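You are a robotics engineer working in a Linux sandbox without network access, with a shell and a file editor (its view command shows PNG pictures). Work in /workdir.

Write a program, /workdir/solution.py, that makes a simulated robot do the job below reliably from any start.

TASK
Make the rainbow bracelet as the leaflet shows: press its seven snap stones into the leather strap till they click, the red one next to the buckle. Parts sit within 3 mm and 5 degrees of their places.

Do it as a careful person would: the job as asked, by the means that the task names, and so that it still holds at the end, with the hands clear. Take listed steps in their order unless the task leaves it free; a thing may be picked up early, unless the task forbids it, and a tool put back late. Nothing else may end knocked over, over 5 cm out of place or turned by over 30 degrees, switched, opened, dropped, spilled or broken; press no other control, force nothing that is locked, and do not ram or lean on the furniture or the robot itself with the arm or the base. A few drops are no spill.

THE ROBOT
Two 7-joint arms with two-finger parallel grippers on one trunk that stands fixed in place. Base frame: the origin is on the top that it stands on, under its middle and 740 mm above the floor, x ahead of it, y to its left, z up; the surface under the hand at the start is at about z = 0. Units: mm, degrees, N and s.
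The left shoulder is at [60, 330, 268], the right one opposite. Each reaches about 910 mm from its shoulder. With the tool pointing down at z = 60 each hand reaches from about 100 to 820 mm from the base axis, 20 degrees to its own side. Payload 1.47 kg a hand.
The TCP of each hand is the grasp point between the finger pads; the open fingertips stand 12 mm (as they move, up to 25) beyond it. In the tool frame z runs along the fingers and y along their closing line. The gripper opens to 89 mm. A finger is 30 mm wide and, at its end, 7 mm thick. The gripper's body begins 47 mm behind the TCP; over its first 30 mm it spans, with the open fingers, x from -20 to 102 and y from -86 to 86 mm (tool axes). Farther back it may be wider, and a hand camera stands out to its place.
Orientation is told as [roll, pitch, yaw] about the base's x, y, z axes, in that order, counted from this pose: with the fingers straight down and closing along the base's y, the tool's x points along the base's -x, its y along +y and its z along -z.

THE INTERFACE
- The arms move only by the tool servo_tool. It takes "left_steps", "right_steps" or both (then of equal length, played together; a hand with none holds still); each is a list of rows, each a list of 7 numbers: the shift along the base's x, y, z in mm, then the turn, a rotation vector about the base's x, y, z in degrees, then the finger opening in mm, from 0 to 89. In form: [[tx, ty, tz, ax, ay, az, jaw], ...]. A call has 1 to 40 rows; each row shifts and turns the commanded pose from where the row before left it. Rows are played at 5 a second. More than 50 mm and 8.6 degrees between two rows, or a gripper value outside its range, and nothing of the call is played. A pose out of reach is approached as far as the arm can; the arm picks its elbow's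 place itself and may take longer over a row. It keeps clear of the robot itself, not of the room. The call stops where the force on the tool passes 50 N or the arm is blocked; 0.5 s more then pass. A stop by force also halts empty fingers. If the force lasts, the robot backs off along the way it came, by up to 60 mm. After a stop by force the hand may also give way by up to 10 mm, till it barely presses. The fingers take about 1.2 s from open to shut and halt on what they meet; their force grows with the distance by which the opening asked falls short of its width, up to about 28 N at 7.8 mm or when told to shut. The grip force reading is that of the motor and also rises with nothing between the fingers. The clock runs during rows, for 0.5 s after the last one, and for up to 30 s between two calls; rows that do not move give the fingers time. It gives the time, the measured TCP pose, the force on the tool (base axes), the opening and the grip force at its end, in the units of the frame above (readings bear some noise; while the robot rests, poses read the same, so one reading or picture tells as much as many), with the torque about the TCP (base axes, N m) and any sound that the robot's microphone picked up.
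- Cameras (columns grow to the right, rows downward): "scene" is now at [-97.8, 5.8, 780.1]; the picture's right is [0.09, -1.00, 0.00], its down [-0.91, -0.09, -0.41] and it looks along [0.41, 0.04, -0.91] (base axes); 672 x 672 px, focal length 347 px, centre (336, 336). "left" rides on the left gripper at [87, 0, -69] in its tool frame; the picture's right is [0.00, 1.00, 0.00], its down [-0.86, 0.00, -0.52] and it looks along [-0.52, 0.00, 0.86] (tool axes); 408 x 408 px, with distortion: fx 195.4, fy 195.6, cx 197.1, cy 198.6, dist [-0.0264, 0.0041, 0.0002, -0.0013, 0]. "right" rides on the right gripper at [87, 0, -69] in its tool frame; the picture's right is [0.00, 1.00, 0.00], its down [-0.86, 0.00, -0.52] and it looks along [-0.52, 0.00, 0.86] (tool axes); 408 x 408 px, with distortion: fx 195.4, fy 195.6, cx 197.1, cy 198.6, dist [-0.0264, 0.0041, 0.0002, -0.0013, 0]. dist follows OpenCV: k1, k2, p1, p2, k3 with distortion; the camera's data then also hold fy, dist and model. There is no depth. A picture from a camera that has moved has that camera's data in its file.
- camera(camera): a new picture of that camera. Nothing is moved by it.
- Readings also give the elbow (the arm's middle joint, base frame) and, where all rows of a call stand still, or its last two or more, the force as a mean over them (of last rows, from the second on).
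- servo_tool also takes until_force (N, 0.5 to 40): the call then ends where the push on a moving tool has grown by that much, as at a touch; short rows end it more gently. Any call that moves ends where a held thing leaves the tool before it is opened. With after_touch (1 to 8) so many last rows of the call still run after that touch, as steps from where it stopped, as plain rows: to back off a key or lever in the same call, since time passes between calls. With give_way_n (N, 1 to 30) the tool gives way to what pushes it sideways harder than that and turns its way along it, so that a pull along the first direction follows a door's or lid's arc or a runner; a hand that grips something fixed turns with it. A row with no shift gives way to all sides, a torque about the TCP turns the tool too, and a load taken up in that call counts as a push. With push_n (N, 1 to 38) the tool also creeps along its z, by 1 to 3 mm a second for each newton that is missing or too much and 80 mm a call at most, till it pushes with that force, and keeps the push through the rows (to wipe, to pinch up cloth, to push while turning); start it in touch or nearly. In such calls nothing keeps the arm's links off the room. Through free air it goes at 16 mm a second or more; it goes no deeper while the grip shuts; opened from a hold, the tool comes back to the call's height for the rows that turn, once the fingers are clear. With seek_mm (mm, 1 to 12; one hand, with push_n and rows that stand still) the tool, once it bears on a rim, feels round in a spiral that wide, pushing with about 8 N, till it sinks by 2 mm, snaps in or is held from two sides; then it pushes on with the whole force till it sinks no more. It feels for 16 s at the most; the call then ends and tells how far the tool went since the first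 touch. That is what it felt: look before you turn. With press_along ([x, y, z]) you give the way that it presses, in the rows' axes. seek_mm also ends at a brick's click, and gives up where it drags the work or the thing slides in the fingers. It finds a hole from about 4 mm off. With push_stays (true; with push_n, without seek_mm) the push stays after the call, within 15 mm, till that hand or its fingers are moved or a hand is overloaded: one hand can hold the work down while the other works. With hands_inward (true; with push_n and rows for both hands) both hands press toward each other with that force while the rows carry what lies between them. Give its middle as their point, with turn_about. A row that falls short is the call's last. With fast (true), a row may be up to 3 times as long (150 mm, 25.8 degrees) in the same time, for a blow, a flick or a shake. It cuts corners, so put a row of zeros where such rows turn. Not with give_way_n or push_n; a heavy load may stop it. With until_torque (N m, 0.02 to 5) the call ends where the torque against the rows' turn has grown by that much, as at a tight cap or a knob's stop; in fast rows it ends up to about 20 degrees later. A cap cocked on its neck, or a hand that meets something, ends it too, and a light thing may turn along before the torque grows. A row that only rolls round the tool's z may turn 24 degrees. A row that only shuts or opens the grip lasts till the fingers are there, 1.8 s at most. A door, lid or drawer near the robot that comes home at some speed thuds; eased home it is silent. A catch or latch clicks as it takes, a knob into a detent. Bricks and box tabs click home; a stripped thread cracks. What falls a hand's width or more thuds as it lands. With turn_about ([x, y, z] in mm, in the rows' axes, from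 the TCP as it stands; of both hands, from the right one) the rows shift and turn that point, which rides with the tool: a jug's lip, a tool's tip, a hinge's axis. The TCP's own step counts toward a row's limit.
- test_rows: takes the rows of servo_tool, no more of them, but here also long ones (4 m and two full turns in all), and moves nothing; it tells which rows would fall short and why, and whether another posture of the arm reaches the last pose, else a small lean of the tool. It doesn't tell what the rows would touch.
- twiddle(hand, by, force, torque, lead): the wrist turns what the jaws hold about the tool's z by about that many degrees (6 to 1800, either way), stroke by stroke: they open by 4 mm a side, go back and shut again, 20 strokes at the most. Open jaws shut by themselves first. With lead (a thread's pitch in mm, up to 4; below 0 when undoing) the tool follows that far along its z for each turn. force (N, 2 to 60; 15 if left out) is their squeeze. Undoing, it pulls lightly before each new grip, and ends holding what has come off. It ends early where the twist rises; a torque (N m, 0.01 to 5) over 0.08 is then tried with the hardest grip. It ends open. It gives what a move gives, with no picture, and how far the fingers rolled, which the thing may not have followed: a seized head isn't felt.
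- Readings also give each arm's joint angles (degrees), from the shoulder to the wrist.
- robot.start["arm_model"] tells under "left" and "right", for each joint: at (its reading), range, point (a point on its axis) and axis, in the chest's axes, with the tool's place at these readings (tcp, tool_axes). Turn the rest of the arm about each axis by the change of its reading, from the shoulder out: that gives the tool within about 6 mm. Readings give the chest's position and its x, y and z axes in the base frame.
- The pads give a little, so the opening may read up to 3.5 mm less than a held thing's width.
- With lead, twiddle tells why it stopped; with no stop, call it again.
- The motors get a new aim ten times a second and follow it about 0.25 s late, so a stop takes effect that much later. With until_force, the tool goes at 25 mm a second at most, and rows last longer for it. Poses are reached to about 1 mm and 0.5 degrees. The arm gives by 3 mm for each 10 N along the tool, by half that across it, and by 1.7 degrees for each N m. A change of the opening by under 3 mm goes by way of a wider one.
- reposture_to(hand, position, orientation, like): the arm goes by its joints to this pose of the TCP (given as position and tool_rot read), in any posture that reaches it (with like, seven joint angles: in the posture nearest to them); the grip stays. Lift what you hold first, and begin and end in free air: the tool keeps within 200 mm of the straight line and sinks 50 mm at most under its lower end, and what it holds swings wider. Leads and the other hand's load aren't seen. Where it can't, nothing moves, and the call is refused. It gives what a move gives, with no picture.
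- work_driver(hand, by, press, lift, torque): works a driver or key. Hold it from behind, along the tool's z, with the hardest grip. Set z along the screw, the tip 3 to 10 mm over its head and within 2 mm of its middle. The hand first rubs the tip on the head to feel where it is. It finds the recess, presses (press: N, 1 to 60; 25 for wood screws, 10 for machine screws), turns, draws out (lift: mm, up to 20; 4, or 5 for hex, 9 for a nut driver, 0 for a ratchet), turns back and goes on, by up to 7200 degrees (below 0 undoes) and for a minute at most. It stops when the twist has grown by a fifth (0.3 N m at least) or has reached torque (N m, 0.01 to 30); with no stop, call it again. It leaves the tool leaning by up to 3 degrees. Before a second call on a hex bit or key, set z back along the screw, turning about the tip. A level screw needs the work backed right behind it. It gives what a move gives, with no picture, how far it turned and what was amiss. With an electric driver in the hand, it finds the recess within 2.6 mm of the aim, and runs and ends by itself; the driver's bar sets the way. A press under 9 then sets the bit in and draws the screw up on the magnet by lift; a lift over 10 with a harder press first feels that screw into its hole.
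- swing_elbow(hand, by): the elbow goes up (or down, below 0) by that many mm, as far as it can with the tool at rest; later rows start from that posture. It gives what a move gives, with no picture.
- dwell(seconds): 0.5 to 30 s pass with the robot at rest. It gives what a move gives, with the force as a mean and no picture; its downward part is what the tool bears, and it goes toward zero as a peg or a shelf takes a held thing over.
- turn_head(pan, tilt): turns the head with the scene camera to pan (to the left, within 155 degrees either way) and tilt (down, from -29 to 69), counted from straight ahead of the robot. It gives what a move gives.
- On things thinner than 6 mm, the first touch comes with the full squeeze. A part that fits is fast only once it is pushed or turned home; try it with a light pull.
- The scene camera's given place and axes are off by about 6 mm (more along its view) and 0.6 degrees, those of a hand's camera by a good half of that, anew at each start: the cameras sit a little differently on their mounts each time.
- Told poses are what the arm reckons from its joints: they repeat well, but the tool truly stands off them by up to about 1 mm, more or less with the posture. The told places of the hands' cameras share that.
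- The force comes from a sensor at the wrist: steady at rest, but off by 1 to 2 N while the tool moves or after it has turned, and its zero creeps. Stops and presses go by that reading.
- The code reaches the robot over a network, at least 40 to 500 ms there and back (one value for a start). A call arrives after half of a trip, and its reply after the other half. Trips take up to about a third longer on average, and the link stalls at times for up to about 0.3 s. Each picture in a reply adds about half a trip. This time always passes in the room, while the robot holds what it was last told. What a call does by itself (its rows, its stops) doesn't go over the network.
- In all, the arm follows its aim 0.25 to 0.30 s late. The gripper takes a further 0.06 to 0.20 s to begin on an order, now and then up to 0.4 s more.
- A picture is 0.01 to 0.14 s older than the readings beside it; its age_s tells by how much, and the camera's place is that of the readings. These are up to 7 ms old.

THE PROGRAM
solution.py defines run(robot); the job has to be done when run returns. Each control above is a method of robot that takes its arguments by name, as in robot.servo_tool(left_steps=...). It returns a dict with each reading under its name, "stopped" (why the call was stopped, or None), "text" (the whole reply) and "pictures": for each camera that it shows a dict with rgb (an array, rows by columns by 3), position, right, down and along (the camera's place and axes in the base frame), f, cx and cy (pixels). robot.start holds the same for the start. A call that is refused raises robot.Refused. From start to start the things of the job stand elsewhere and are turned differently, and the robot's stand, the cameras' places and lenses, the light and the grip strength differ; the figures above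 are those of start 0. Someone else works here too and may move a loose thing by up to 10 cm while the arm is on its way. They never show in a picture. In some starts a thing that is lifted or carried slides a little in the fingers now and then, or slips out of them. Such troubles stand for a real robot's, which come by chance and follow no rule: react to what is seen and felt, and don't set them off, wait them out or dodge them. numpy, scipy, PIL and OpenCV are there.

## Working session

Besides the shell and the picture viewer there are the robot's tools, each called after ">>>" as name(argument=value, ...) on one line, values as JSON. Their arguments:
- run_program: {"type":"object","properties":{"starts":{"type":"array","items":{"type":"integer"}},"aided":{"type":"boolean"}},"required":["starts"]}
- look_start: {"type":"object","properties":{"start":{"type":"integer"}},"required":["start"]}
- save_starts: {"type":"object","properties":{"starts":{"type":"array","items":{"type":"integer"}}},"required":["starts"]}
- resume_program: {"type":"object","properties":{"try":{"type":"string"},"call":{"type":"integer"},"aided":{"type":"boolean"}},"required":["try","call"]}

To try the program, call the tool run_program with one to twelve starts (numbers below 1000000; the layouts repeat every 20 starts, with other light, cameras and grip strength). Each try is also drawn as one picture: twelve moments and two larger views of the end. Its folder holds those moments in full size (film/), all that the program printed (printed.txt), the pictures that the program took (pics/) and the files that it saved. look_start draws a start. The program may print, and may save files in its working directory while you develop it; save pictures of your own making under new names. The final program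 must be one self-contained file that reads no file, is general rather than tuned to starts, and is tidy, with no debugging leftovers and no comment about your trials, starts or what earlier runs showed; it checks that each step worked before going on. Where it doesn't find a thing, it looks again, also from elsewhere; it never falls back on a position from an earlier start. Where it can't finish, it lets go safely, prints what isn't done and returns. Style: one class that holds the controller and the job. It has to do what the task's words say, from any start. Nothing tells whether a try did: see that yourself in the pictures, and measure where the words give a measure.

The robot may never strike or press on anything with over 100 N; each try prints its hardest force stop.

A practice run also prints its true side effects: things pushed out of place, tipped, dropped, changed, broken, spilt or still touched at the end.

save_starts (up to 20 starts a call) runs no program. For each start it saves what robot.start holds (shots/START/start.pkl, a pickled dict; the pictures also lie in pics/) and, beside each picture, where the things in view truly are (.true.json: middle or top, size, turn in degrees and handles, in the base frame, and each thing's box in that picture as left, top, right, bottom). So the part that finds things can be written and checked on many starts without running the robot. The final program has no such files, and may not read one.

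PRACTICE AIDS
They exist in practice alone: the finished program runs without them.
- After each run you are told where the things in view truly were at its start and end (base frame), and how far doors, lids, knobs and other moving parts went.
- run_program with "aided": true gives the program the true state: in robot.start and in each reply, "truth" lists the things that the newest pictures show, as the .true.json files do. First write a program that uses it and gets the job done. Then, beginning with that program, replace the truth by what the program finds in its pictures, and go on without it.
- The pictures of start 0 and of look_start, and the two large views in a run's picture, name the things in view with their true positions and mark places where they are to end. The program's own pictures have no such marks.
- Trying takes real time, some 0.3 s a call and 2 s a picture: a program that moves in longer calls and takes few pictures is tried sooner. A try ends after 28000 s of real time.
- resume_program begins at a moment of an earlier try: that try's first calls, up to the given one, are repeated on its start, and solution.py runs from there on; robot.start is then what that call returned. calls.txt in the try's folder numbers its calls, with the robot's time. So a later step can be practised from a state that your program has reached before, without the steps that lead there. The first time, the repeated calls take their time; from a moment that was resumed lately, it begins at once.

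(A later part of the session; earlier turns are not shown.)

```bash
cd /workdir; cat src/a_head.py src/b_geom.py src/c_cam.py src/d_find.py
```

```text
"""Makes the rainbow bracelet: presses seven snap stones into the sockets of the strap.

Units are mm, degrees and N, in the base frame. A tool pose is [x, y, z, tilt about x,
tilt about y, yaw]; a flat frame is [x, y, heading]. A stone is given by its crown (the
middle of the circle where dome and rim meet) and its axis (from the stud to the dome).
A hold tells where the crown is in the tool's axes and how the tool leans against the
stone about the closing line. A step that doesn't work out raises RuntimeError.
"""
import itertools
import re
from types import SimpleNamespace as Record

import cv2
import numpy as np
from scipy import ndimage
from scipy.optimize import least_squares
from scipy.spatial.transform import Rotation

# The leaflet's order from the buckle on. Hue, its tolerance, saturation and brightness
# hold for a picture that is balanced on the table's colour.
RAINBOW = {
    "red": (1, 8, 0.76, 1.15),
    "orange": (18, 7, 0.80, 1.55),
    "yellow": (47, 9, 0.78, 1.7),
    "green": (121, 25, 0.56, 0.9),
    "teal": (177, 22, 0.62, 0.9),
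    "blue": (230, 17, 0.70, 1.1),
    "purple": (270, 21, 0.52, 0.9),
}

# Sizes of the kit's parts.
STONE_RADIUS, RIM_HEIGHT = 10.0, 6.0
STUD_RADIUS, STUD_LENGTH = 2.7, 4.0
DOME_RADIUS, DOME_HEIGHT = 9.5, 6.0
SOCKET_RADIUS, HOLE_RADIUS, SOCKET_PITCH, SOCKET_TOP = 10.2, 3.5, 25.0, 21.7
BOARD_HALF, BOARD_TOP, STRAP_TOP = (35.0, 150.0), 14.0, 17.0
PAD_HALF, PAD_TOP = (50.0, 130.0), 8.0
LEAFLET_HALF, LEAFLET_TOP, LEAFLET_SLANT = 210.0, 265.0, 0.66

# The robot.
SHOULDERS = {"left": np.array([60.0, 330.0]), "right": np.array([60.0, -330.0])}
REST_POSES = {"left": np.array([300.0, 400, 340, 0, 0, 180]),
              "right": np.array([300.0, -400, 340, 0, 0, 180])}
WRIST_SPAN = (175.0, 710.0)  # level distances from its shoulder at which a wrist can stand
TOOL_DOWN = np.diag([-1.0, 1.0, -1.0])
AHEAD, ACROSS, UP = np.eye(3)
HAND_CAMERA = np.array([87.0, 0.0, -69.0])
TIP = 25.1  # from the TCP to the fingertips at small openings
JAW_OPEN, JAW_SHUT = 27.0, 0.0

# The way of working.
APPROACH, HOVER = 55.0, 34.0  # straight ways to a grip and down to a stone's place
LEAST_ROOM = 1.5
TOUCH_FORCE, PRESS_FORCE = 6.0, 13.0
ATTEMPTS = 10


class BraceletMaker:
    """Finds the kit, plans grips and routes, and snaps the stones in one by one."""

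    def __init__(self, robot):
        self.robot = robot
        self.state = dict(robot.start)
        self.hand = "left"  # the hand at work; the other one rests
        self.jaw = JAW_OPEN
        self.mounts = {camera: np.zeros(6) for camera in ("scene", *SHOULDERS)}
        self.table_colour = {}
        self.board = None  # its y axis points to the buckle once a hand has seen it
        self.board_seen_by = {}
        self.pad = None
        self.leaflets = []
        self.spares = []
        self.loose = {}  # where the stones lie that are still to be set
        self.let_downs = []  # (colour, place) where a close look showed no such stone
        self.seated = []
        self.snapped = False  # whether the last sound was a stone going in, not coming out
    # ---------------------------------------------------------------- geometry

    @staticmethod
    def _turn(vector):
        return Rotation.from_rotvec(vector, degrees=True).as_matrix()

    @staticmethod
    def _unit(vectors):
        return vectors / np.linalg.norm(vectors, axis=-1, keepdims=True)

    @staticmethod
    def _wrap(angle):
        return (angle + 180) % 360 - 180

    @staticmethod
    def _circle(count):
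        angles = np.linspace(0, 2 * np.pi, count, endpoint=False)
        return np.c_[np.cos(angles), np.sin(angles)]

    @staticmethod
    def _grid(half_x, half_y, step):
        spans = [np.arange(-half, half + step / 2, step) for half in (half_x, half_y)]
        return np.stack(np.meshgrid(*spans, indexing="ij"), -1)

    def _placed(self, frame, points, z):
        """Points of a flat frame as points of the base frame at height z."""
        flat = np.asarray(points, float) @ self._turn(frame[2] * UP)[:, :2].T
        return flat + [frame[0], frame[1], z]

    def _sockets(self, board):
        """The sockets' top middles, from the buckle on."""
        along = SOCKET_PITCH * (len(RAINBOW) // 2 - np.arange(len(RAINBOW)))
        return self._placed(board, np.c_[0 * along, along], SOCKET_TOP)

    @staticmethod
    def _slope(axis):
        """The angle between an axis and the vertical."""
        return np.degrees(np.arccos(np.clip(axis[..., 2], -1, 1)))

    def _tilt_to(self, axis):
        """The level rotation vector that turns the vertical into this axis."""
        level = np.cross(UP, axis) + [1e-12, 0, 0]
        return self._unit(level) * self._slope(axis)[..., None]

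    @staticmethod
    def _dome_extent(cosine):
        """How far the dome reaches from the crown in a direction at this cosine to the axis."""
        return np.sqrt(DOME_RADIUS ** 2 * np.maximum(1 - cosine ** 2, 0)
                       + (DOME_HEIGHT * np.maximum(cosine, 0)) ** 2)

    def _crown_height(self, axis):
        """The crown's height over the lowest point of a stone with this axis."""
        sine = np.hypot(axis[0], axis[1])
        return max((RIM_HEIGHT + STUD_LENGTH) * axis[2] + STUD_RADIUS * sine,
                   max(RIM_HEIGHT * axis[2], 0) + STONE_RADIUS * sine,
                   self._dome_extent(-axis[2]))

    # ---------------------------------------------------------------- cameras

    def _look(self, camera):
        """A new picture, balanced so that the table is a light grey-green."""
        shot = self.robot.camera(camera=camera)["pictures"][camera]
        view = Record(
            camera=camera, rgb=shot["rgb"].astype(np.float32),
            position=np.array(shot["position"], float),
            axes=np.array([shot["right"], shot["down"], shot["along"]], float),
            lens=np.array([[shot["f"], 0, shot["cx"]],
                           [0, shot.get("fy", shot["f"]), shot["cy"]], [0, 0, 1.0]]),
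            dist=np.array(shot.get("dist", np.zeros(5)), float))
        if camera not in self.table_colour:
            points = self._placed((150, 0, 0), self._grid(220, 280, 8), 0).reshape(-1, 3)
            for thing in self._obstacles():
                points = points[self._distance(thing, points) > 12]
            points = points[self._in_view(view, points)]
            self.table_colour[camera] = np.median(self._sample(view, view.rgb, points), axis=0)
        view.rgb *= np.float32([0.96, 1, 0.96]) / self.table_colour[camera]
        return view

    def _stand(self, view, mount=None):
        """The camera's place and axes, corrected for how it sits on its mount."""
        mount = self.mounts[view.camera] if mount is None else mount
        return view.position + mount[:3] @ view.axes, self._turn(mount[3:]) @ view.axes

    def _project(self, view, points, mount=None):
        position, axes = self._stand(view, mount)
        local = (points - position) @ axes.T
        x, y = np.moveaxis(np.clip(local[..., :2] / np.maximum(local[..., 2:], 1), -3, 3), -1, 0)
        k1, k2, p1, p2, k3 = view.dist
        r = x * x + y * y
        gain = 1 + r * (k1 + r * (k2 + r * k3))
        bent = np.stack([x * gain + 2 * p1 * x * y + p2 * (r + 2 * x * x),
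                         y * gain + 2 * p2 * x * y + p1 * (r + 2 * y * y)], -1)
        return bent * view.lens.diagonal()[:2] + view.lens[:2, 2]

    def _rays(self, view, pixels):
        flat = cv2.undistortPoints(np.reshape(pixels, (-1, 1, 2)).astype(float), view.lens, view.dist)
        return self._unit(np.c_[flat[:, 0], np.ones(len(flat))] @ self._stand(view)[1])

    def _on_level(self, view, pixels, z):
        position, rays = self._stand(view)[0], self._rays(view, pixels)
        return position + rays * (z - position[2]) / np.minimum(rays[:, 2:], -1e-3)

    def _in_view(self, view, points):
        rows, columns = view.rgb.shape[:2]
        pixels = self._project(view, points)
        right, down = np.moveaxis(pixels - view.lens[:2, 2], -1, 0)
        past_fingers = (view.camera == "scene") | (down < 16 + 0.6 * np.maximum(abs(right) - 40, 0))
        return ((pixels > 1) & (pixels < [columns - 2, rows - 2])).all(-1) & past_fingers

    def _sample(self, view, image, points):
        """What an image of this view holds at a list or a grid of points."""
        pixels = self._project(view, points).astype(np.float32)
        values = cv2.remap(image, pixels.reshape(len(pixels), -1, 2), None, cv2.INTER_CUBIC,
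                           borderMode=cv2.BORDER_REPLICATE)
        return values.reshape(pixels.shape[:-1] + image.shape[2:])

    @staticmethod
    def _hsv(rgb):
        red, green, blue = np.moveaxis(rgb, -1, 0)
        hue = np.degrees(np.arctan2(0.866 * (green - blue), red - (green + blue) / 2))
        value = rgb.max(-1)
        return hue, (value - rgb.min(-1)) / (value + 0.02), value

    # ---------------------------------------------------------------- finding the kit

    def _match(self, view, image, outline, z, around, slack, step, turns, count=1):
        """Best places, as (score, frame), of a flat outline at height z near a frame.

        The outline is rows of a point and the direction in which the image gets brighter.
        """
        cells = self._grid(*(np.ceil(abs(outline[:, :2]).max(0)) + slack + 4), step)
        points = self._placed(around, cells, z)
        plan = np.log(np.maximum(self._sample(view, image, points), 0) + 0.1)
        slopes = np.array([ndimage.gaussian_filter(plan, 1.0, order) for order in ((1, 0), (0, 1))])
        slopes *= self._in_view(view, points) / (np.hypot(*slopes) + 0.03)
        size = int(np.hypot(*outline[:, :2].T).max() / step) + 2
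        scores, headings = np.full(plan.shape, -1.0), np.zeros(plan.shape)
        for turn in turns:
            rotation = self._turn(turn * UP)[:2, :2]
            places = np.round(outline[:, :2] @ rotation.T / step).astype(int) + size
            score = 0
            for slope, weights in zip(slopes, rotation @ outline[:, 2:].T):
                kernel = np.zeros((2 * size + 1,) * 2, np.float32)
                np.add.at(kernel, tuple(places.T), weights / len(outline))
                score = score + cv2.filter2D(slope, -1, kernel, borderType=cv2.BORDER_CONSTANT)
            headings[score > scores] = around[2] + turn
            scores = np.maximum(scores, score)
        scores[(abs(cells) > slack).any(-1)] = -1
        found = []
        for _ in range(count):
            best = np.unravel_index(scores.argmax(), scores.shape)
            found.append((scores[best], np.r_[points[best][:2], headings[best]]))
            scores[np.linalg.norm(cells - cells[best], axis=-1) < 1.6 * size * step] = -1
        return found

    def _socket_outline(self):
        ring = self._circle(24)
        rows = [np.c_[middle[:2] + radius * ring, sign * ring]
                for middle in self._sockets((0, 0, 0))
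                for radius, sign in ((SOCKET_RADIUS, -1), (HOLE_RADIUS, 1))]
        return np.vstack(rows)

    @staticmethod
    def _box_outline(half_x, half_y):
        rows = [(sign * half_x, y, -sign, 0) for sign in (-1, 1) for y in np.arange(1 - half_y, half_y, 2)]
        rows += [(x, sign * half_y, 0, -sign) for sign in (-1, 1) for x in np.arange(1 - half_x, half_x, 2)]
        return np.array(rows, float)

    def _find_box(self, view, image, half, top):
        """A flat box of known size that is brighter than the table in this image, or None."""
        outline = self._box_outline(*half)
        frame = self._match(view, image, outline, top, (320, 0, 0), (290, 390), 4, range(-90, 90, 3))[0][1]
        score, frame = self._match(view, image, outline, top, frame, 12, 1, np.arange(-3, 3.1, 0.5))[0]
        return frame if score > 0.2 else None

    def _find_board(self, view):
        """The wooden board by its outline, then exactly by its sockets; or None."""
        wood = np.maximum(view.rgb[..., 0] - view.rgb[..., 2], 0.25)
        frame = self._find_box(view, wood, BOARD_HALF, BOARD_TOP)
        return None if frame is None else self._find_sockets(view, frame, 10)

    def _find_sockets(self, view, near, slack):
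        score, frame = self._match(view, view.rgb.min(-1), self._socket_outline(), SOCKET_TOP,
                                   near, slack, 1, range(-4, 5))[0]
        return frame if score > 0.3 else None

    def _socket_pixels(self, view, board):
        """The exact middles of the sockets that show cleanly, as (number, pixel)."""
        ring, radii = self._circle(48), np.arange(-3, 3.01, 0.1) + SOCKET_RADIUS
        found = []
        for number, middle in enumerate(self._sockets(board)):
            points = self._placed((*middle[:2], 0), ring[:, None] * radii[:, None], SOCKET_TOP)
            profiles = self._sample(view, view.rgb.min(-1), points)
            edge = ring * radii[ndimage.gaussian_filter1d(profiles, 3, order=1).argmin(1), None]
            fit = least_squares(lambda q: np.hypot(*(edge - q[:2]).T) - q[2], [0, 0, SOCKET_RADIUS],
                                loss="cauchy", f_scale=0.25)
            if self._in_view(view, points[:, 40]).all() and np.percentile(abs(fit.fun), 70) < 0.3:
                found.append((number, self._project(view, middle + [*fit.x[:2], 0])))
        return found

    def _buckle_lead(self, view, board):
        """How much more brass shows at the board's +y end than at its -y end."""
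        shares = []
        for end in (122, -122):
            points = self._placed(board, self._grid(20, 15, 0.5) + [0, end], STRAP_TOP)
            hue, saturation, _ = self._hsv(self._sample(view, view.rgb, points))
            shares.append(np.mean((abs(hue - 48) < 11) & (saturation > 0.5) & self._in_view(view, points)))
        return shares[0] - shares[1]

    def _find_leaflets(self, view):
        """Frames at the middle of each leaflet's foot: a bright edge that ends on both sides."""
        outline = [(0, y, 1 if abs(y) < LEAFLET_HALF else -1, 0) for y in np.arange(-249, 250, 2)]
        outline += [(x, side * LEAFLET_HALF, 0, -side) for side in (-1, 1) for x in range(2, 12)]
        found = self._match(view, view.rgb[..., 2].copy(), np.array(outline, float), 2, (450, -150, 0),
                            (240, 620), 2, np.arange(-12, 12.1, 0.75), count=4)
        leaflets = []
        for score, frame in found:
            paper, table = (np.median(self._sample(view, view.rgb, self._placed(
                frame, self._grid(8, 180, 4) + [ahead, 0], 0))) for ahead in (22, -30))
            if score > 0.4 and paper > 1.25 * max(table, 0.9) and table > 0.6:
                leaflets.append(frame)
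        return leaflets

    def _behind_leaflet(self, view, point):
        sight = np.linspace(point, self._stand(view)[0], 100)
        sight = sight[sight[:, 2] < LEAFLET_TOP]
        return any(self._distance(self._leaflet_block(frame), sight).min() < 0 for frame in self.leaflets)

    def _refine_pad(self, view):
        """Moves the pad onto those of its edges that a close picture shows."""
        outline = self._box_outline(*PAD_HALF)
        inward = np.arange(-9, 9.01, 0.25)
        points = self._placed(self.pad, outline[:, None, :2] + outline[:, None, 2:] * inward[:, None], PAD_TOP)
        red, _, blue = np.moveaxis(self._sample(view, view.rgb, points), -1, 0)
        rises = ndimage.gaussian_filter1d(2 * red - blue, 3, order=1)
        good = self._in_view(view, points).all(1) & (rises.max(1) > 0.02)
        if good.sum() < 25:
            return
        edges = points[good, rises[good].argmax(1)]
        weights = (150 / np.linalg.norm(edges - view.position, axis=1)) ** 2

        def misfit(frame):
            local = (edges - [*frame[:2], 0]) @ self._turn(frame[2] * UP)
            gaps = ((local[:, :2] - outline[good, :2]) * outline[good, 2:]).sum(1)
            return np.r_[weights * gaps, 0.15 * (frame - self.pad)]

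        self.pad = least_squares(misfit, self.pad, loss="soft_l1", f_scale=0.3).x

    def _find_spares(self, view):
        """Places of the stones on the pad that aren't part of the rainbow."""
        points = self._placed(self.pad, self._grid(*np.subtract(PAD_HALF, 10), 1), PAD_TOP + RIM_HEIGHT)
        plan = self._sample(view, view.rgb, points)
        odd = abs(plan / np.median(plan, (0, 1)) - 1).max(-1) > 0.16
        labels, count = ndimage.label(ndimage.binary_fill_holes(odd))
        spots = [points[labels == label + 1] for label in range(count)]
        return [spot.mean(0) for spot in spots if len(spot) > 110
                and all(np.linalg.norm(spot.mean(0) - place) > 15 for place in self.loose.values())]

    # ---------------------------------------------------------------- finding stones

    def _find_domes(self, view, colour, height=13.0):
        """Round spots of this colour and of a dome's size, the likeliest first."""
        own_hue, tolerance, own_saturation, own_value = RAINBOW[colour]
        hue, saturation, value = self._hsv(cv2.GaussianBlur(view.rgb, (0, 0), 0.6))
        mask = ((abs(self._wrap(hue - own_hue)) < tolerance) & (saturation > own_saturation - 0.24)
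                & (value > own_value * (0.55 if view.camera == "scene" else 0.3)))
        position, axes = self._stand(view)
        domes = []
        for contour in cv2.findContours(mask.astype(np.uint8), cv2.RETR_LIST, cv2.CHAIN_APPROX_NONE)[0]:
            if len(contour) < 8:
                continue
            hull = cv2.convexHull(contour)
            inside = cv2.fillConvexPoly(np.zeros(mask.shape, np.uint8), hull, 1) > 0
            pixels = np.argwhere(inside)[:, ::-1]
            place = self._on_level(view, pixels.mean(0), height)[0]
            spread = np.linalg.eigvalsh(np.cov(self._rays(view, pixels).T))[1:]
            narrow, wide = 2 * np.sqrt(abs(spread)) * np.linalg.norm(place - position) / DOME_RADIUS
            filled = mask[inside].mean()
            if 0.6 < wide < 1.45 and narrow > 0.38 and filled > 0.6 and not self._behind_leaflet(view, place):
                doubt = (abs(wide - 1) + 0.5 * abs(narrow - 0.9) + 1 - filled
                         + 2 * max(own_saturation - np.median(saturation[inside]), 0)
                         + abs(np.median(self._wrap(hue[inside] - own_hue))) / tolerance / 2
                         + max(1 - np.median(value[inside]) / own_value, 0))
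                domes.append(Record(place=place, pixel=pixels.mean(0), hull=hull[:, 0], doubt=doubt))
        return sorted(domes, key=lambda dome: dome.doubt)

    def _tint(self, view, colour):
        """An image that is bright where the picture has this colour."""
        hue, saturation, value = self._hsv(view.rgb)
        off = np.radians(hue - RAINBOW[colour][0])
        return saturation * value * np.maximum(np.cos(off) - abs(np.sin(off)), 0)

    def _silhouette(self, view, colour, dome):
        """The planes through the camera that touch the dome, as its place and their normals."""
        ring = self._circle(48)
        extents = ((dome.hull - dome.pixel) @ ring.T).max(0) + 0.3
        rough = (extents / np.maximum(ring @ ring.T, 1e-3)).min(1)
        radii = rough[:, None] + np.arange(-2.5, 2.51, 0.1)
        pixels = dome.pixel + ring[:, None] * radii[..., None]
        profiles = ndimage.map_coordinates(self._tint(view, colour), [pixels[..., 1], pixels[..., 0]])
        falls = ndimage.gaussian_filter(profiles, (0.7, 4), (0, 1), mode=("wrap", "nearest"))
        rays = self._rays(view, pixels[np.arange(len(ring)), falls.argmin(1)])
        middle = self._unit(rays.mean(0))
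        sideways = ring @ np.linalg.svd(middle[None])[2][1:]
        slopes = (rays @ sideways.T / (rays @ middle)[:, None]).max(0)
        return self._stand(view)[0], self._unit(sideways - slopes[:, None] * middle)

    def _fit_stone(self, silhouettes, near):
        """The stone that explains silhouettes from several sides, with its misfit in mm."""
        def solve(shape, starts):
            def misfit(q):
                crown, axis = shape(q)
                gaps = [normals @ (crown - camera) + self._dome_extent(normals @ axis) + q[5]
                        for camera, normals in silhouettes]
                return np.r_[np.concatenate(gaps), q[5], 1e-4 * q[2:5]]
            fit = min((least_squares(misfit, start, loss="soft_l1", f_scale=0.2) for start in starts),
                      key=lambda result: result.cost)
            crown, axis = shape(fit.x)
            return Record(crown=crown, axis=axis, silhouettes=silhouettes,
                          misfit=np.sqrt(np.mean(fit.fun ** 2))), fit.x

        def axis_of(q):
            return self._turn([q[3], q[4], 0]) @ UP

        free, values = solve(lambda q: (q[:3], axis_of(q)),
                             [np.r_[near, 30 * way, 0] for way in self._circle(4)])
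        if free.misfit > 1.0 or not 0 < free.crown[2] < 50:
            raise RuntimeError("its pictures don't agree")
        upright = bool(self._slope(free.axis) < 17)
        levels = np.array([0, PAD_TOP, BOARD_TOP, STRAP_TOP, SOCKET_TOP] + upright * [PAD_TOP - STUD_LENGTH])
        foot = free.crown[2] - self._crown_height(free.axis)
        level = levels[abs(levels - foot).argmin()]

        def resting(q):
            axis = UP if upright else axis_of(q)
            return np.r_[q[:2], level + self._crown_height(axis)], axis

        rested = solve(resting, [values])[0]
        return rested if abs(level - foot) < 2.1 and rested.misfit < free.misfit + 0.25 else free
```

```bash
cd /workdir; cat src/e_world.py src/f_move.py src/g_see.py
```

```text
    # ---------------------------------------------------------------- room for the gripper

    def _block(self, frame, half, top, offset=(0, 0), radius=0.0, slant=0.0):
        """An obstacle: an upright or slanting prism over a rectangle grown by a radius."""
        return Record(middle=self._placed(frame, offset, 0), axes=self._turn(frame[2] * UP),
                      half=half, top=top, radius=radius, slant=slant)

    def _leaflet_block(self, frame):
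        return self._block(frame, (90, LEAFLET_HALF), LEAFLET_TOP, (90, 0), 4, LEAFLET_SLANT)

    def _post(self, place, radius, top):
        return self._block((place[0], place[1], 0), (0, 0), top, radius=radius)

    @staticmethod
    def _distance(block, points):
        """The level distance of points from an obstacle, below zero inside it."""
        local = (points - block.middle) @ block.axes
        x = abs(local[..., 0] - block.slant * local[..., 2]) - block.half[0]
        y = abs(local[..., 1]) - block.half[1]
        return np.hypot(np.maximum(x, 0), np.maximum(y, 0)) + np.minimum(np.maximum(x, y), 0) - block.radius

    def _obstacles(self, without=None):
        """Everything known to stand on the table, but for one loose stone."""
        stones = self.spares + [place for colour, place in self.loose.items() if colour != without]
        things = [self._post(place, STONE_RADIUS + 2, place[2] + 8) for place in stones]
        things += [self._leaflet_block(frame) for frame in self.leaflets]
        if self.pad is not None:
            things.append(self._block(self.pad, PAD_HALF, PAD_TOP))
        if self.board is not None:
            things += [self._block(self.board, BOARD_HALF, BOARD_TOP),
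                       self._block(self.board, (12.5, 125), STRAP_TOP),
                       self._block(self.board, (18, 15), 20, (0, 122))]
            things += [self._block(self.board, (30, 6), 21, (0, end)) for end in (-97.5, 97.5)]
            for colour, socket in zip(RAINBOW, self._sockets(self.board)):
                filled = (RIM_HEIGHT + DOME_HEIGHT) * (colour in self.seated)
                things.append(self._post(socket, STONE_RADIUS, SOCKET_TOP + filled))
        return things


    def _gripper(self, jaw):
        """Points on the hand in the tool's axes, each with the extra room that it is given."""
        points = [(x, side * y, TIP - back, back / 12)
                  for back, thickness in ((0, 7), (10, 13), (25, 15), (40, 28), (55, 42))
                  for x in np.linspace(-15, 15, 7 if back < 20 else 3) for side in (-1, 1)
                  for y in np.linspace(min(jaw / 2, STONE_RADIUS), jaw / 2 + thickness, 3)]
        points += [(x, y, z, 8) for x in (-20, 40, 102) for y in (-56, 0, 56) for z in (-47, -90)]
        points += [(46 * x, 56 * y, z, 8) for x, y in self._circle(12) for z in range(-80, -300, -50)]
        return np.array(points)

    def _room(self, poses, jaw, things, headroom=0.9):
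        """For each pose, the least level gap between the hand and what is as high as it."""
        hand = self._gripper(jaw)
        points = poses[:, None, :3] + hand[:, :3] @ self._axes(poses).transpose(0, 2, 1)
        extra = np.broadcast_to(hand[:, 3], points.shape[:2])
        heights = points[..., 2] - extra - headroom
        gaps = np.where(heights < 0, -99.0, 99.0)
        for thing in things:
            low = heights < thing.top
            gaps[low] = np.minimum(gaps[low], self._distance(thing, points[low]) - extra[low])
        return gaps.min(1)

    # ---------------------------------------------------------------- poses and routes

    def _axes(self, poses):
        """The tool's axes, as columns."""
        return self._turn(poses[..., 3:] * [1, 1, 0]) @ self._turn(poses[..., 3:] * UP) @ TOOL_DOWN

    @staticmethod
    def _easy_yaw(hand, positions):
        """The yaw at which the last wrist joint is in the middle of its range."""
        x, y = np.moveaxis(positions[..., :2] - SHOULDERS[hand], -1, 0)
        return np.degrees(np.arctan2(y, x)) + 180

    def _poses(self, hand, positions, axes, twist=0.0):
        """Poses whose yaw is wound so that the last wrist joint is nearest to a twist."""
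        tilts = self._tilt_to(-axes[..., 2])
        spun = self._turn(-tilts) @ axes @ TOOL_DOWN
        near = self._easy_yaw(hand, positions) + twist
        yaws = near + self._wrap(np.degrees(np.arctan2(spun[..., 1, 0], spun[..., 0, 0])) - near)
        return np.concatenate([positions, tilts[..., :2], yaws[..., None]], -1)

    def _reading(self, name):
        return np.array(self.state[f"{self.hand}_{name}"], float)

    def _here(self):
        axes = Rotation.from_euler("xyz", self._reading("tool_rot"), degrees=True).as_matrix() @ TOOL_DOWN
        twist = self._reading("joint angles")[6] * np.sign(SHOULDERS[self.hand][1])
        return self._poses(self.hand, self._reading("position"), axes, twist)

    @staticmethod
    def _shifted(poses, shift):
        return np.concatenate([poses[..., :3] + shift, poses[..., 3:]], -1)

    def _backed(self, poses, distance):
        return self._shifted(poses, -distance * self._axes(poses)[..., 2])

    def _span(self, hand, poses):
        return np.linalg.norm(self._backed(poses, 250)[..., :2] - SHOULDERS[hand], axis=-1)

    def _strain(self, hand, poses):
        """A cost that grows toward the ends of an arm's reach and with the tool's tilt."""
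        span = self._span(hand, poses)
        twist = abs(poses[..., 5] - self._easy_yaw(hand, poses))
        tilt = np.linalg.norm(poses[..., 3:5], axis=-1)
        cost = (0.6 * np.maximum(WRIST_SPAN[0] + 50 - span, 0) + 0.3 * np.maximum(span + 130 - WRIST_SPAN[1], 0)
                + 0.2 * np.maximum(twist - 125, 0) + 0.1 * tilt + 0.5 * np.maximum(tilt - 40, 0))
        possible = (span > WRIST_SPAN[0]) & (span < WRIST_SPAN[1]) & (twist < 165) & (tilt < 66)
        return np.where(possible, cost, np.inf)

    @staticmethod
    def _path(waypoints, step, turn=8.0):
        """Poses from the first waypoint to the last, no more than a step and a turn apart."""
        poses = [waypoints[0]]
        for start, end in zip(waypoints, waypoints[1:]):
            change = end - start
            count = max(np.linalg.norm(change[:3]) / step, (np.hypot(*change[3:5]) + abs(change[5])) / turn)
            poses += list(np.linspace(start, end, int(np.ceil(count)) + 1)[1:])
        return np.array(poses)

    def _rows(self, path, jaw):
        axes = self._axes(path)
        turns = Rotation.from_matrix(axes[1:] @ axes[:-1].transpose(0, 2, 1)).as_rotvec(degrees=True)
        return np.c_[np.diff(path[:, :3], axis=0), turns, np.full(len(turns), jaw)].tolist()

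    def _routes(self, start, goal):
        """Waypoints of free ways to a goal: as low as may be, and well ahead of the trunk."""
        things = self._obstacles()
        for ahead in (150, 220, 290):
            for height in (0, 120, 170, 240, 340):
                ends = np.array([start, goal])
                ends[:, 2] = np.maximum(ends[:, 2], height)
                vias = ends.copy()
                vias[:, 0] = np.maximum(vias[:, 0], ahead)
                route = [ends[0], *vias, ends[1], goal]
                path = self._path(route, 15)
                spans, rooms = self._span(self.hand, path), self._room(path, JAW_OPEN, things, 11)
                if (spans.min() > min(WRIST_SPAN[0] + 15, spans[0] - 2, spans[-1] - 2)
                        and rooms.min() > -3):
                    yield route
                    break

    def _reachable(self, waypoints, jaw=JAW_OPEN):
        rows = self._rows(self._path([self._here(), *waypoints], 400, 60), jaw)
        return "fall short" not in self.robot.test_rows(**{f"{self.hand}_steps": rows})["text"]

    # ---------------------------------------------------------------- moving

    def _servo(self, rows, **options):
        """Plays rows with the hand at work, listens, and gives the reason for a stop."""
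        reply = self.robot.servo_tool(**{f"{self.hand}_steps": rows}, **options)
        self.state.update(reply)
        for sound in re.findall("snap|click|pop", str(reply.get("heard"))):
            self.snapped = sound != "pop"
        return reply["stopped"]

    def _nudge(self, shift, count=1, **options):
        return self._servo([[*map(float, shift), 0, 0, 0, self.jaw]] * count, **options)

    def _drive(self, waypoints, step=35.0, **options):
        path = self._path([self._here(), *waypoints], step)
        for first in range(0, len(path) - 1, 40):
            stopped = self._servo(self._rows(path[first:first + 41], self.jaw), **options)
            if stopped:
                raise RuntimeError(stopped)

    def _travel(self, goal):
        """Takes the hand through free air to a pose; tells whether there was a way."""
        for route in self._routes(self._here(), goal):
            if self._reachable(route, self.jaw):
                self._drive(route)
                return True
        return False

    def _settle(self, goal):
        """Works off what the joints' friction has left between the tool and its goal."""
        for _ in range(5):
            error = goal[:3] - self._reading("position")
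            if abs(error).max() < 0.6:
                break
            self._nudge(0.8 * np.clip(error, -2.5, 2.5))

    def _set_jaw(self, jaw):
        self.jaw = jaw
        self._nudge((0, 0, 0))

    def _holding(self):
        return self.jaw == JAW_SHUT and self._reading("finger_gap") > 3

    def _rest(self):
        """Takes the hand out of the scene camera's and the other hand's way."""
        goal = REST_POSES[self.hand]
        if abs(self._here() - goal).max() < 10 or self._travel(goal):
            return
        high = self._here()
        high[[0, 2]] = np.maximum(high[[0, 2]], (150, goal[2] + 30))
        self._servo(self._rows(self._path([self._here(), high], 35), self.jaw))
        self.state.update(self.robot.reposture_to(hand=self.hand, position=goal[:3].tolist(),
                                                  orientation=[0, 0, float(goal[5])]))

    def _use(self, hand):
        """Puts a hand to work, with its camera calibrated."""
        if hand != self.hand:
            self._rest()
            self.hand = hand
        if hand not in self.board_seen_by:
            self.board_seen_by[hand] = self._calibrate()
        self.board = self.board_seen_by[hand]

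    # ---------------------------------------------------------------- looking round

    def _close_views(self, place, spot=(0, 125, 62)):
        """Pictures from ever new sides, with a place at a spot of the tool's frame or its mirror."""
        outward = np.cross(UP, self._unit(np.r_[place[:2] - SHOULDERS[self.hand], 0]))
        choices = list(itertools.product((0, 15, 28), range(0, 360, 10), {spot[1], -spot[1]}))
        axes = np.array([self._turn(tilt * outward) @ self._turn(yaw * UP) @ TOOL_DOWN for tilt, yaw, _ in choices])
        spots = np.array([(spot[0], y, spot[2]) for _, _, y in choices])
        poses = self._poses(self.hand, place - np.einsum("nij,nj->ni", axes, spots), axes)
        sights = poses[:, :3] + axes @ HAND_CAMERA - place
        slopes, sides = self._slope(self._unit(sights)), np.degrees(np.arctan2(sights[:, 1], sights[:, 0]))
        things = self._obstacles()
        costs = (self._strain(self.hand, poses) + abs(slopes - slopes[0])
                 + 0.3 * np.maximum(130 - place[0] - sights[:, 0], 0))
        costs[self._room(poses, JAW_OPEN, things, 12) < 4] = np.inf
        for thing in things:
            if self._distance(thing, place) > 0:
                beam = place + sights[:, None] * np.linspace(0.08, 0.3, 6)[:, None]
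                costs += 25 * ((self._distance(thing, beam) < 8) & (beam[..., 2] - 12 < thing.top)).any(1)
        while np.isfinite(costs).any():
            best = np.argmin(costs + 0.03 * abs(poses[:, 5] - self._here()[5]))
            costs[best] = np.inf
            if self._travel(poses[best]):
                costs[abs(self._wrap(sides - sides[best])) < 75] = np.inf
                self._nudge((0, 0, 0))
                yield self._look(self.hand)

    def _adjust(self, sightings, board, board_known=False):
        """The camera's mount and the board that explain sightings (view, socket, pixel)."""
        def misfit(q):
            sockets = self._sockets(board if board_known else q[6:])
            errors = [self._project(view, sockets[number], q[:6]) - pixel for view, number, pixel in sightings]
            return np.r_[np.ravel(errors) / 0.3, q[:3] / 3, q[3:6] / 0.4, (q[6:] - board) / 100]

        fit = least_squares(misfit, np.r_[np.zeros(6), board], loss="soft_l1", f_scale=2)
        if np.median(abs(fit.fun)) > 1.5:
            raise RuntimeError("the pictures of the sockets don't agree")
        return fit.x[:6], fit.x[6:]

    def _calibrate(self):
        """Learns how the hand's camera sits from the sockets; gives the board as it sees it."""
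        board, sightings, leads = self.board, [], []
        for view in self._close_views(self._placed(board, (0, 0), SOCKET_TOP) + AHEAD * max(130 - board[0], 0),
                                      (35, 0, 100)):
            frame = self._find_sockets(view, board, 25)
            pixels = [] if frame is None else self._socket_pixels(view, frame)
            if len(pixels) >= 3:
                board = frame
                sightings += [(view, number, pixel) for number, pixel in pixels]
                leads.append(self._buckle_lead(view, frame))
            if len(leads) >= 3 and abs(sum(leads)) > 0.05:
                break
        if len(leads) < 2 or abs(sum(leads)) < 0.02:
            raise RuntimeError("the strap's sockets and buckle weren't seen")
        self.mounts[self.hand], board = self._adjust(sightings, board)
        return board + [0, 0, 180 * (sum(leads) < 0)]

    def _find_kit(self):
        """Finds the strap from the head, then exactly from a hand, and aligns the cameras."""
        for pan, tilt in ((0, 65), (25, 60), (-25, 60), (0, 48)):
            self.robot.turn_head(pan=pan, tilt=tilt)
            self.robot.dwell(seconds=0.5)
            view = self._look("scene")
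            self.board = self._find_board(view)
            if self.board is not None:
                break
        else:
            raise RuntimeError("the board with the strap wasn't found")
        self._take_stock(view)
        seen = self.board.copy()
        self._use(self._handiest(seen)[0])
        seen[2] += 180 * round((self.board[2] - seen[2]) / 180)
        sightings = [(view, *pair) for pair in enumerate(self._project(view, self._sockets(seen)))]
        self.mounts["scene"] = self._adjust(sightings, self.board, board_known=True)[0]
        self._take_stock(view)

    def _take_stock(self, view):
        """Notes where everything is in a picture from the head."""
        self.leaflets = self._find_leaflets(view) or self.leaflets
        pad = self._find_box(view, view.rgb[..., 0].copy(), PAD_HALF, PAD_TOP)
        self.pad = self.pad if pad is None else pad
        self.loose = {}
        self._note_stones(view, [colour for colour in RAINBOW if colour not in self.seated], 1.2)
        if pad is not None:
            self.spares = self._find_spares(view)

    def _note_stones(self, view, colours, most_doubt, within=np.inf):
        for colour in colours:
            least = most_doubt
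            for dome in self._find_domes(view, colour):
                doubt = dome.doubt + 0.5 * sum(other == colour and np.linalg.norm(dome.place - place) < 15
                                               for other, place in self.let_downs)
                if doubt < least and np.linalg.norm(dome.place - view.position) < within:
                    least, self.loose[colour] = doubt, dome.place

    def _search(self, colour):
        """Looks for a stone from the head, then with the hands from several places."""
        self._rest()
        self._take_stock(self._look("scene"))
        for x, y in ((240, 300), (200, 60), (330, 120), (330, -100), (240, -280), (150, -60)):
            if colour in self.loose:
                return
            self._use("left" if y > 0 else "right")
            for view in itertools.islice(self._close_views(np.array([x, y, 0.0]), (0, 0, 190)), 3):
                self._note_stones(view, [colour], 1.3, within=420)
                if colour in self.loose:
                    return
        raise RuntimeError("it is nowhere to be seen")

    def _dome_near(self, view, colour, place, slack):
        domes = [dome for dome in self._find_domes(view, colour, place[2])
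                 if np.linalg.norm(dome.place - place) < slack]
        return domes[0] if domes else None

    def _sight(self, view, colour, slack):
        """A loose stone's silhouette in a close picture, or None; notes what lies near."""
        self._note_stones(view, set(self.loose) - {colour}, 0.7, within=240)
        if self.pad is not None:
            self._refine_pad(view)
        dome = self._dome_near(view, colour, self.loose[colour], slack)
        return dome and self._silhouette(view, colour, dome)

    def _measure(self, colour):
        """Finds exactly how a stone lies, from two sides."""
        place, silhouettes = self.loose[colour], []
        for count, view in enumerate(self._close_views(place), 1):
            silhouettes += filter(None, [self._sight(view, colour, 22)])
            if len(silhouettes) == 2:
                stone = self._fit_stone(silhouettes, place)
                self.loose[colour] = stone.crown + stone.axis * DOME_HEIGHT / 2
                return stone
            if count - len(silhouettes) == 2:
                break
        self.let_downs.append((colour, place))
        raise RuntimeError("it isn't where it was seen")

    def _shows_seated(self, view, colour):
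        top = self._seat(colour).crown + UP * DOME_HEIGHT / 3
        return self._dome_near(view, colour, top, 3.0) is not None

    def _unconfirmed(self, colours):
        """Those of these stones that no close picture shows on their sockets."""
        view = self._look(self.hand)
        return [colour for colour in colours if not self._shows_seated(view, colour)
                and not any(self._shows_seated(other, colour)
                            for other in itertools.islice(self._close_views(self._seat(colour).crown), 3))]
```

```bash
cd /workdir; cat src/h_plan.py src/i_job.py src/z_run.py; cat dev/exp1.py
```

```text
    # ---------------------------------------------------------------- planning grips

    def _stone_frames(self, headings, slopes, spins):
        """Frames with z along a stone's axis and y along a line on which fingers may close."""
        return Rotation.from_euler("ZYZ", list(itertools.product(headings, slopes, spins)),
                                   degrees=True).as_matrix()

    def _site(self, crown, axis=UP):
        """Where a stone lies or is to lie, with the closing lines all round it."""
        slope = self._slope(axis)
        heading = np.degrees(np.arctan2(axis[1], axis[0])) if slope > 1 else self.board[2]
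        return Record(crown=crown, frames=self._stone_frames([heading], [slope], np.arange(0, 360, 7.5)))

    def _seat(self, colour):
        return self._site(self._sockets(self.board)[list(RAINBOW).index(colour)] + UP * RIM_HEIGHT)

    def _free_site(self, colour, slope=0):
        """A spot of bare table, handy for both arms, where a stone can lie at a slope."""
        points = self._placed((300, 0, 0), self._grid(120, 240, 10), 0).reshape(-1, 3)
        room = np.min([self._distance(thing, points) for thing in self._obstacles(colour)], axis=0)
        point = points[np.argmax(np.minimum(room, 55) - 0.08 * np.linalg.norm(points - 280 * AHEAD, axis=1))]
        frames = self._stone_frames(range(0, 360, 15), [slope], [0, 180] if slope else [0])
        return Record(crown=point + UP * self._crown_height(frames[0, :, 2]), frames=frames)

    def _holds(self, stone):
        """Ways for the fingertips to hold a stone by its rim, with a cost for each."""
        most = 30 if self._slope(stone.axis) < 50 else 180
        holds = []
        for lean, shift in itertools.product(range(-most, most + 1, 10), (0, -6, 6, -11, 11)):
            sine, cosine = np.sin(np.radians(lean)), np.cos(np.radians(lean))
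            # For pressing, the fingertips have to end above the stone's base.
            depth = 1.5 * cosine - 2 * abs(sine) if abs(lean) <= 30 else 4.0
            crown = np.array([shift, 0, TIP - depth]) + RIM_HEIGHT / 2 * np.array([sine, 0, -cosine])
            holds.append(Record(crown=crown, lean=lean, cost=0.5 * min(abs(lean), 40) + 1.3 * abs(shift)))
        return holds

    def _stances(self, hand, site, hold, things, jaw=JAW_OPEN, backs=()):
        """Poses with room in which a hold puts its stone at a site, the cheapest first."""
        axes = site.frames @ self._turn(hold.lean * ACROSS) @ TOOL_DOWN
        poses = self._poses(hand, site.crown - axes @ hold.crown, axes)
        costs = self._strain(hand, poses) + 20 * abs(axes[:, 2, 1])
        poses, costs = poses[np.isfinite(costs)], costs[np.isfinite(costs)]
        if not len(poses):
            return []
        rooms = np.min([self._room(self._backed(poses, back), jaw, things) for back in (0, *backs)], axis=0)
        costs += 3 * np.maximum(5 - rooms, 0) + 0.2 * np.maximum(20 - rooms, 0)
        return [Record(pose=poses[index], cost=costs[index], reachable=None)
                for index in np.argsort(costs) if rooms[index] >= LEAST_ROOM]

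    def _visit(self, start, over, pose):
        """Waypoints from a start by way of a pose over a site down to it, or None."""
        route = next(self._routes(start, over), None)
        return route and [*route, pose, self._shifted(pose, UP * HOVER)]

    def _transfers(self, hand, colour, stone, target):
        """Grips on a stone with which a hand has room to set it at a target, cheapest first."""
        things, source = self._obstacles(colour), self._site(stone.crown, stone.axis)
        yaw, plans = self._here()[5], []
        for hold in self._holds(stone):
            sets = self._stances(hand, target, hold, things)
            grips = sets and self._stances(hand, source, hold, things, backs=(10, 25, APPROACH))
            for grip, setting in itertools.product(grips, sets):
                turning = abs(grip.pose[5] - yaw) + abs(setting.pose[5] - grip.pose[5])
                plans.append(Record(hold=hold, grip=grip, setting=setting, target=target,
                                    cost=hold.cost + grip.cost + setting.cost + 0.015 * turning))
        return sorted(plans, key=lambda plan: plan.cost)

    def _first_reachable(self, plans):
        """The first of these transfers that the arm can follow from where it is, or None."""
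        tests = 0
        for plan in plans:
            grip, setting = plan.grip, plan.setting
            if grip.reachable is False or setting.reachable is False:
                continue
            tests += 1
            if tests > 80:
                break
            fetch = self._visit(self._here(), self._backed(grip.pose, APPROACH), grip.pose)
            grip.reachable = grip.reachable or bool(fetch and self._reachable(fetch))
            if grip.reachable:
                bring = self._visit(self._lifted(grip.pose), self._lifted(setting.pose), setting.pose)
                setting.reachable = bool(bring and self._reachable(fetch + bring))
                if setting.reachable:
                    return plan
        return None

    def _lifted(self, pose):
        """The pose straight over this one at which a held stone passes over all others."""
        tips = self._backed(pose, -TIP)[2]
        return self._shifted(pose, UP * max(SOCKET_TOP + HOVER - tips, 10))

    def _handiest(self, place):
        """Both hands, first the one to work at a place."""
        def cost(hand):
            span = np.linalg.norm(place[:2] - SHOULDERS[hand])
            return abs(span - 370) + 110 * (hand != self.hand)

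        return sorted(SHOULDERS, key=cost)

    def _plan(self, colour, stone):
        """A transfer to the socket if there is one, else to where a better grip can be had."""
        slopes = [slope for slope in (0, 40, 90) if slope == 0 or slope < self._slope(stone.axis) - 20]
        for slope, hand in itertools.product([None, *slopes], self._handiest(stone.crown)):
            target = self._seat(colour) if slope is None else self._free_site(colour, slope)
            plans = self._transfers(hand, colour, stone, target)
            if plans:
                self._use(hand)
                plan = self._first_reachable(plans)
                if plan:
                    plan.seats = slope is None
                    return plan
        raise RuntimeError("no grip reaches it")

    # ---------------------------------------------------------------- handling a stone

    def _pick(self, colour, stone, plan):
        """Takes a last look, grips the stone and lifts it; gives its crown in the tool's axes."""
        if not self._travel(self._backed(plan.grip.pose, APPROACH)):
            raise RuntimeError("there is no way to it")
        self._nudge((0, 0, 0))
        silhouette = self._sight(self._look(self.hand), colour, 6)
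        if silhouette is None:
            raise RuntimeError("it is no longer under the hand")
        crown = self._fit_stone([*stone.silhouettes, silhouette], stone.crown).crown
        grip = self._shifted(plan.grip.pose, crown - stone.crown)
        self._drive([self._backed(grip, 15)], step=14)
        self._settle(self._backed(grip, 15))
        self._drive([grip], step=4, until_force=TOUCH_FORCE)
        self._settle(grip)
        self._set_jaw(JAW_SHUT)
        grip = self._here()
        if abs(self._reading("finger_gap") - 2 * STONE_RADIUS) > 2:
            self._set_jaw(JAW_OPEN)
            raise RuntimeError("the fingers didn't close on its rim")
        self._drive([self._lifted(grip)], step=15)
        return (crown - grip[:3]) @ self._axes(grip) * [1, 0, 1]

    def _lower(self, pose, held, crown, force):
        """Brings a point of the tool over a crown's place and down till it bears."""
        goal = np.r_[crown - self._axes(pose) @ held, pose[3:]]
        if not self._travel(self._lifted(goal)):
            raise RuntimeError("there is no way to its place")
        self._drive([self._shifted(goal, 9 * UP)], step=5, until_force=TOUCH_FORCE)
        self._settle(self._shifted(goal, 9 * UP))
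        self._nudge(-UP, 17, until_force=force)
        return goal

    def _release(self):
        self._set_jaw(JAW_OPEN)
        self._drive([self._shifted(self._here(), APPROACH * UP)], step=14)

    def _snap_in(self, colour, plan, held):
        """Presses the held stone into its socket, feeling for the hole if it doesn't click."""
        self.snapped = False
        self._lower(plan.setting.pose, held, self._seat(colour).crown, PRESS_FORCE)
        if not self.snapped and self._holding():
            self._nudge((0, 0, 0), 5, push_n=1.3 * PRESS_FORCE, seek_mm=5)
        if not self.snapped:
            raise RuntimeError("it didn't click")
        self._release()

    def _put_down(self, colour):
        """Ends with open fingers in free air; a stone in them is first set on the table."""
        self._nudge((self._lifted(self._here()) - self._here())[:3] / 4, 4)
        if self._holding():
            site = self._free_site(colour)
            here = self._here()
            self._lower(np.r_[here[:3], 0, 0, 180], (TIP - RIM_HEIGHT) * UP, site.crown, TOUCH_FORCE / 2)
            self._release()
        self._set_jaw(JAW_OPEN)

    def _attempt(self, colour):
        """One go at a stone: it ends snapped in, or lying so that the next go can do it."""
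        if colour not in self.loose:
            self._search(colour)
        self._use(self._handiest(self.loose[colour])[0])
        stone = self._measure(colour)
        plan = self._plan(colour, stone)
        held = self._pick(colour, stone, plan)
        del self.loose[colour]
        if not plan.seats:
            self._lower(plan.setting.pose, held, plan.target.crown, TOUCH_FORCE / 2)
            self._release()
            self.loose[colour] = plan.target.crown
            return
        self._snap_in(colour, plan, held)
        self.seated.append(colour)
        if not self.snapped or self._unconfirmed([colour]):
            self.seated.remove(colour)
            raise RuntimeError("it didn't stay in its socket")

    # ---------------------------------------------------------------- the job

    def _set_stone(self, colour):
        for _ in range(ATTEMPTS):
            try:
                self._attempt(colour)
            except (RuntimeError, self.robot.Refused) as trouble:
                print(f"The {colour} stone needs another go: {trouble}")
                self.loose.pop(colour, None)
                self._put_down(colour)
            if colour in self.seated:
                return
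        raise RuntimeError(f"the {colour} stone couldn't be set")

    def make(self):
        try:
            for self.hand in SHOULDERS:
                self._drive([self._shifted(self._here(), UP * max(REST_POSES[self.hand][2] - self._here()[2], 1))])
                self._rest()
            self._find_kit()
            for colour in RAINBOW:
                self._set_stone(colour)
        except (RuntimeError, self.robot.Refused) as trouble:
            print(f"Stopping: {trouble}")
        self._rest()
        missing = [colour for colour in RAINBOW if colour not in self.seated]
        print(f"Not snapped in: {', '.join(missing)}" if missing else "All seven stones are snapped in.")


def run(robot):
    BraceletMaker(robot).make()

class Dev(Dev):
    def data(s,c,n):
        p=np.array(s.robot.T[c]['centre'])+[0,0,5]; s.loose[c]=p; s._use(s._handiest(p)[0])
        for v in itertools.islice(s._close_views(p),n): log('DATA',c,v.n,s.tr(c))
    def inhand(s,c,tag):
        v=s._look(s.hand); h=s._here(); t=s.robot.T[c]
        log('INHAND',c,v.n,tag,(np.array(t['centre'])-h[:3])@s._axes(h),t['tilt'],s._reading('finger_gap'))
    def _set_stone(s,c):
        s.c=c
        try:
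            s.data(c,4)
            t=s.robot.T[c]
            if t['tilt']>3 or c in('orange','purple'): return
            st=Record(crown=np.array(t['centre'])+[0,0,2],axis=UP); plan=s._plan(c,st); g=plan.grip.pose
            s._travel(s._backed(g,APPROACH)); s._drive([s._backed(g,15)]); s._settle(s._backed(g,15)); s._drive([g],step=4,until_force=6); s._settle(g); s._set_jaw(0)
            s.inhand(c,'closed'); s._drive([s._lifted(g)],step=15); s.inhand(c,'lifted')
            s._travel(s._lifted(plan.setting.pose)); s.inhand(c,'over')
            k=list(RAINBOW).index(c); f=s._free_site(c).crown; h=s._here(); h[:2]=f[:2]
            s._travel(h); s.inhand(c,'spot')
            v=(0,15,35)[k%3]
            s._nudge((0,-v,0),3)
            s.jaw=JAW_OPEN; s._servo([[0,v,0,0,0,0,0]]*1+[[0,v,0,0,0,0,JAW_OPEN]]*4); s._nudge((0,0,0),8)
            s._travel(np.r_[f[:2],200,h[3:]]); s._look(s.hand)
            log('DROP',c,v,f,s.tr(c)); s.data(c,4)
        except RuntimeError as e:
            log('ERR',e); s._look(s.hand); log('AFTER',s.tr(c)); s._put_down(c)
```

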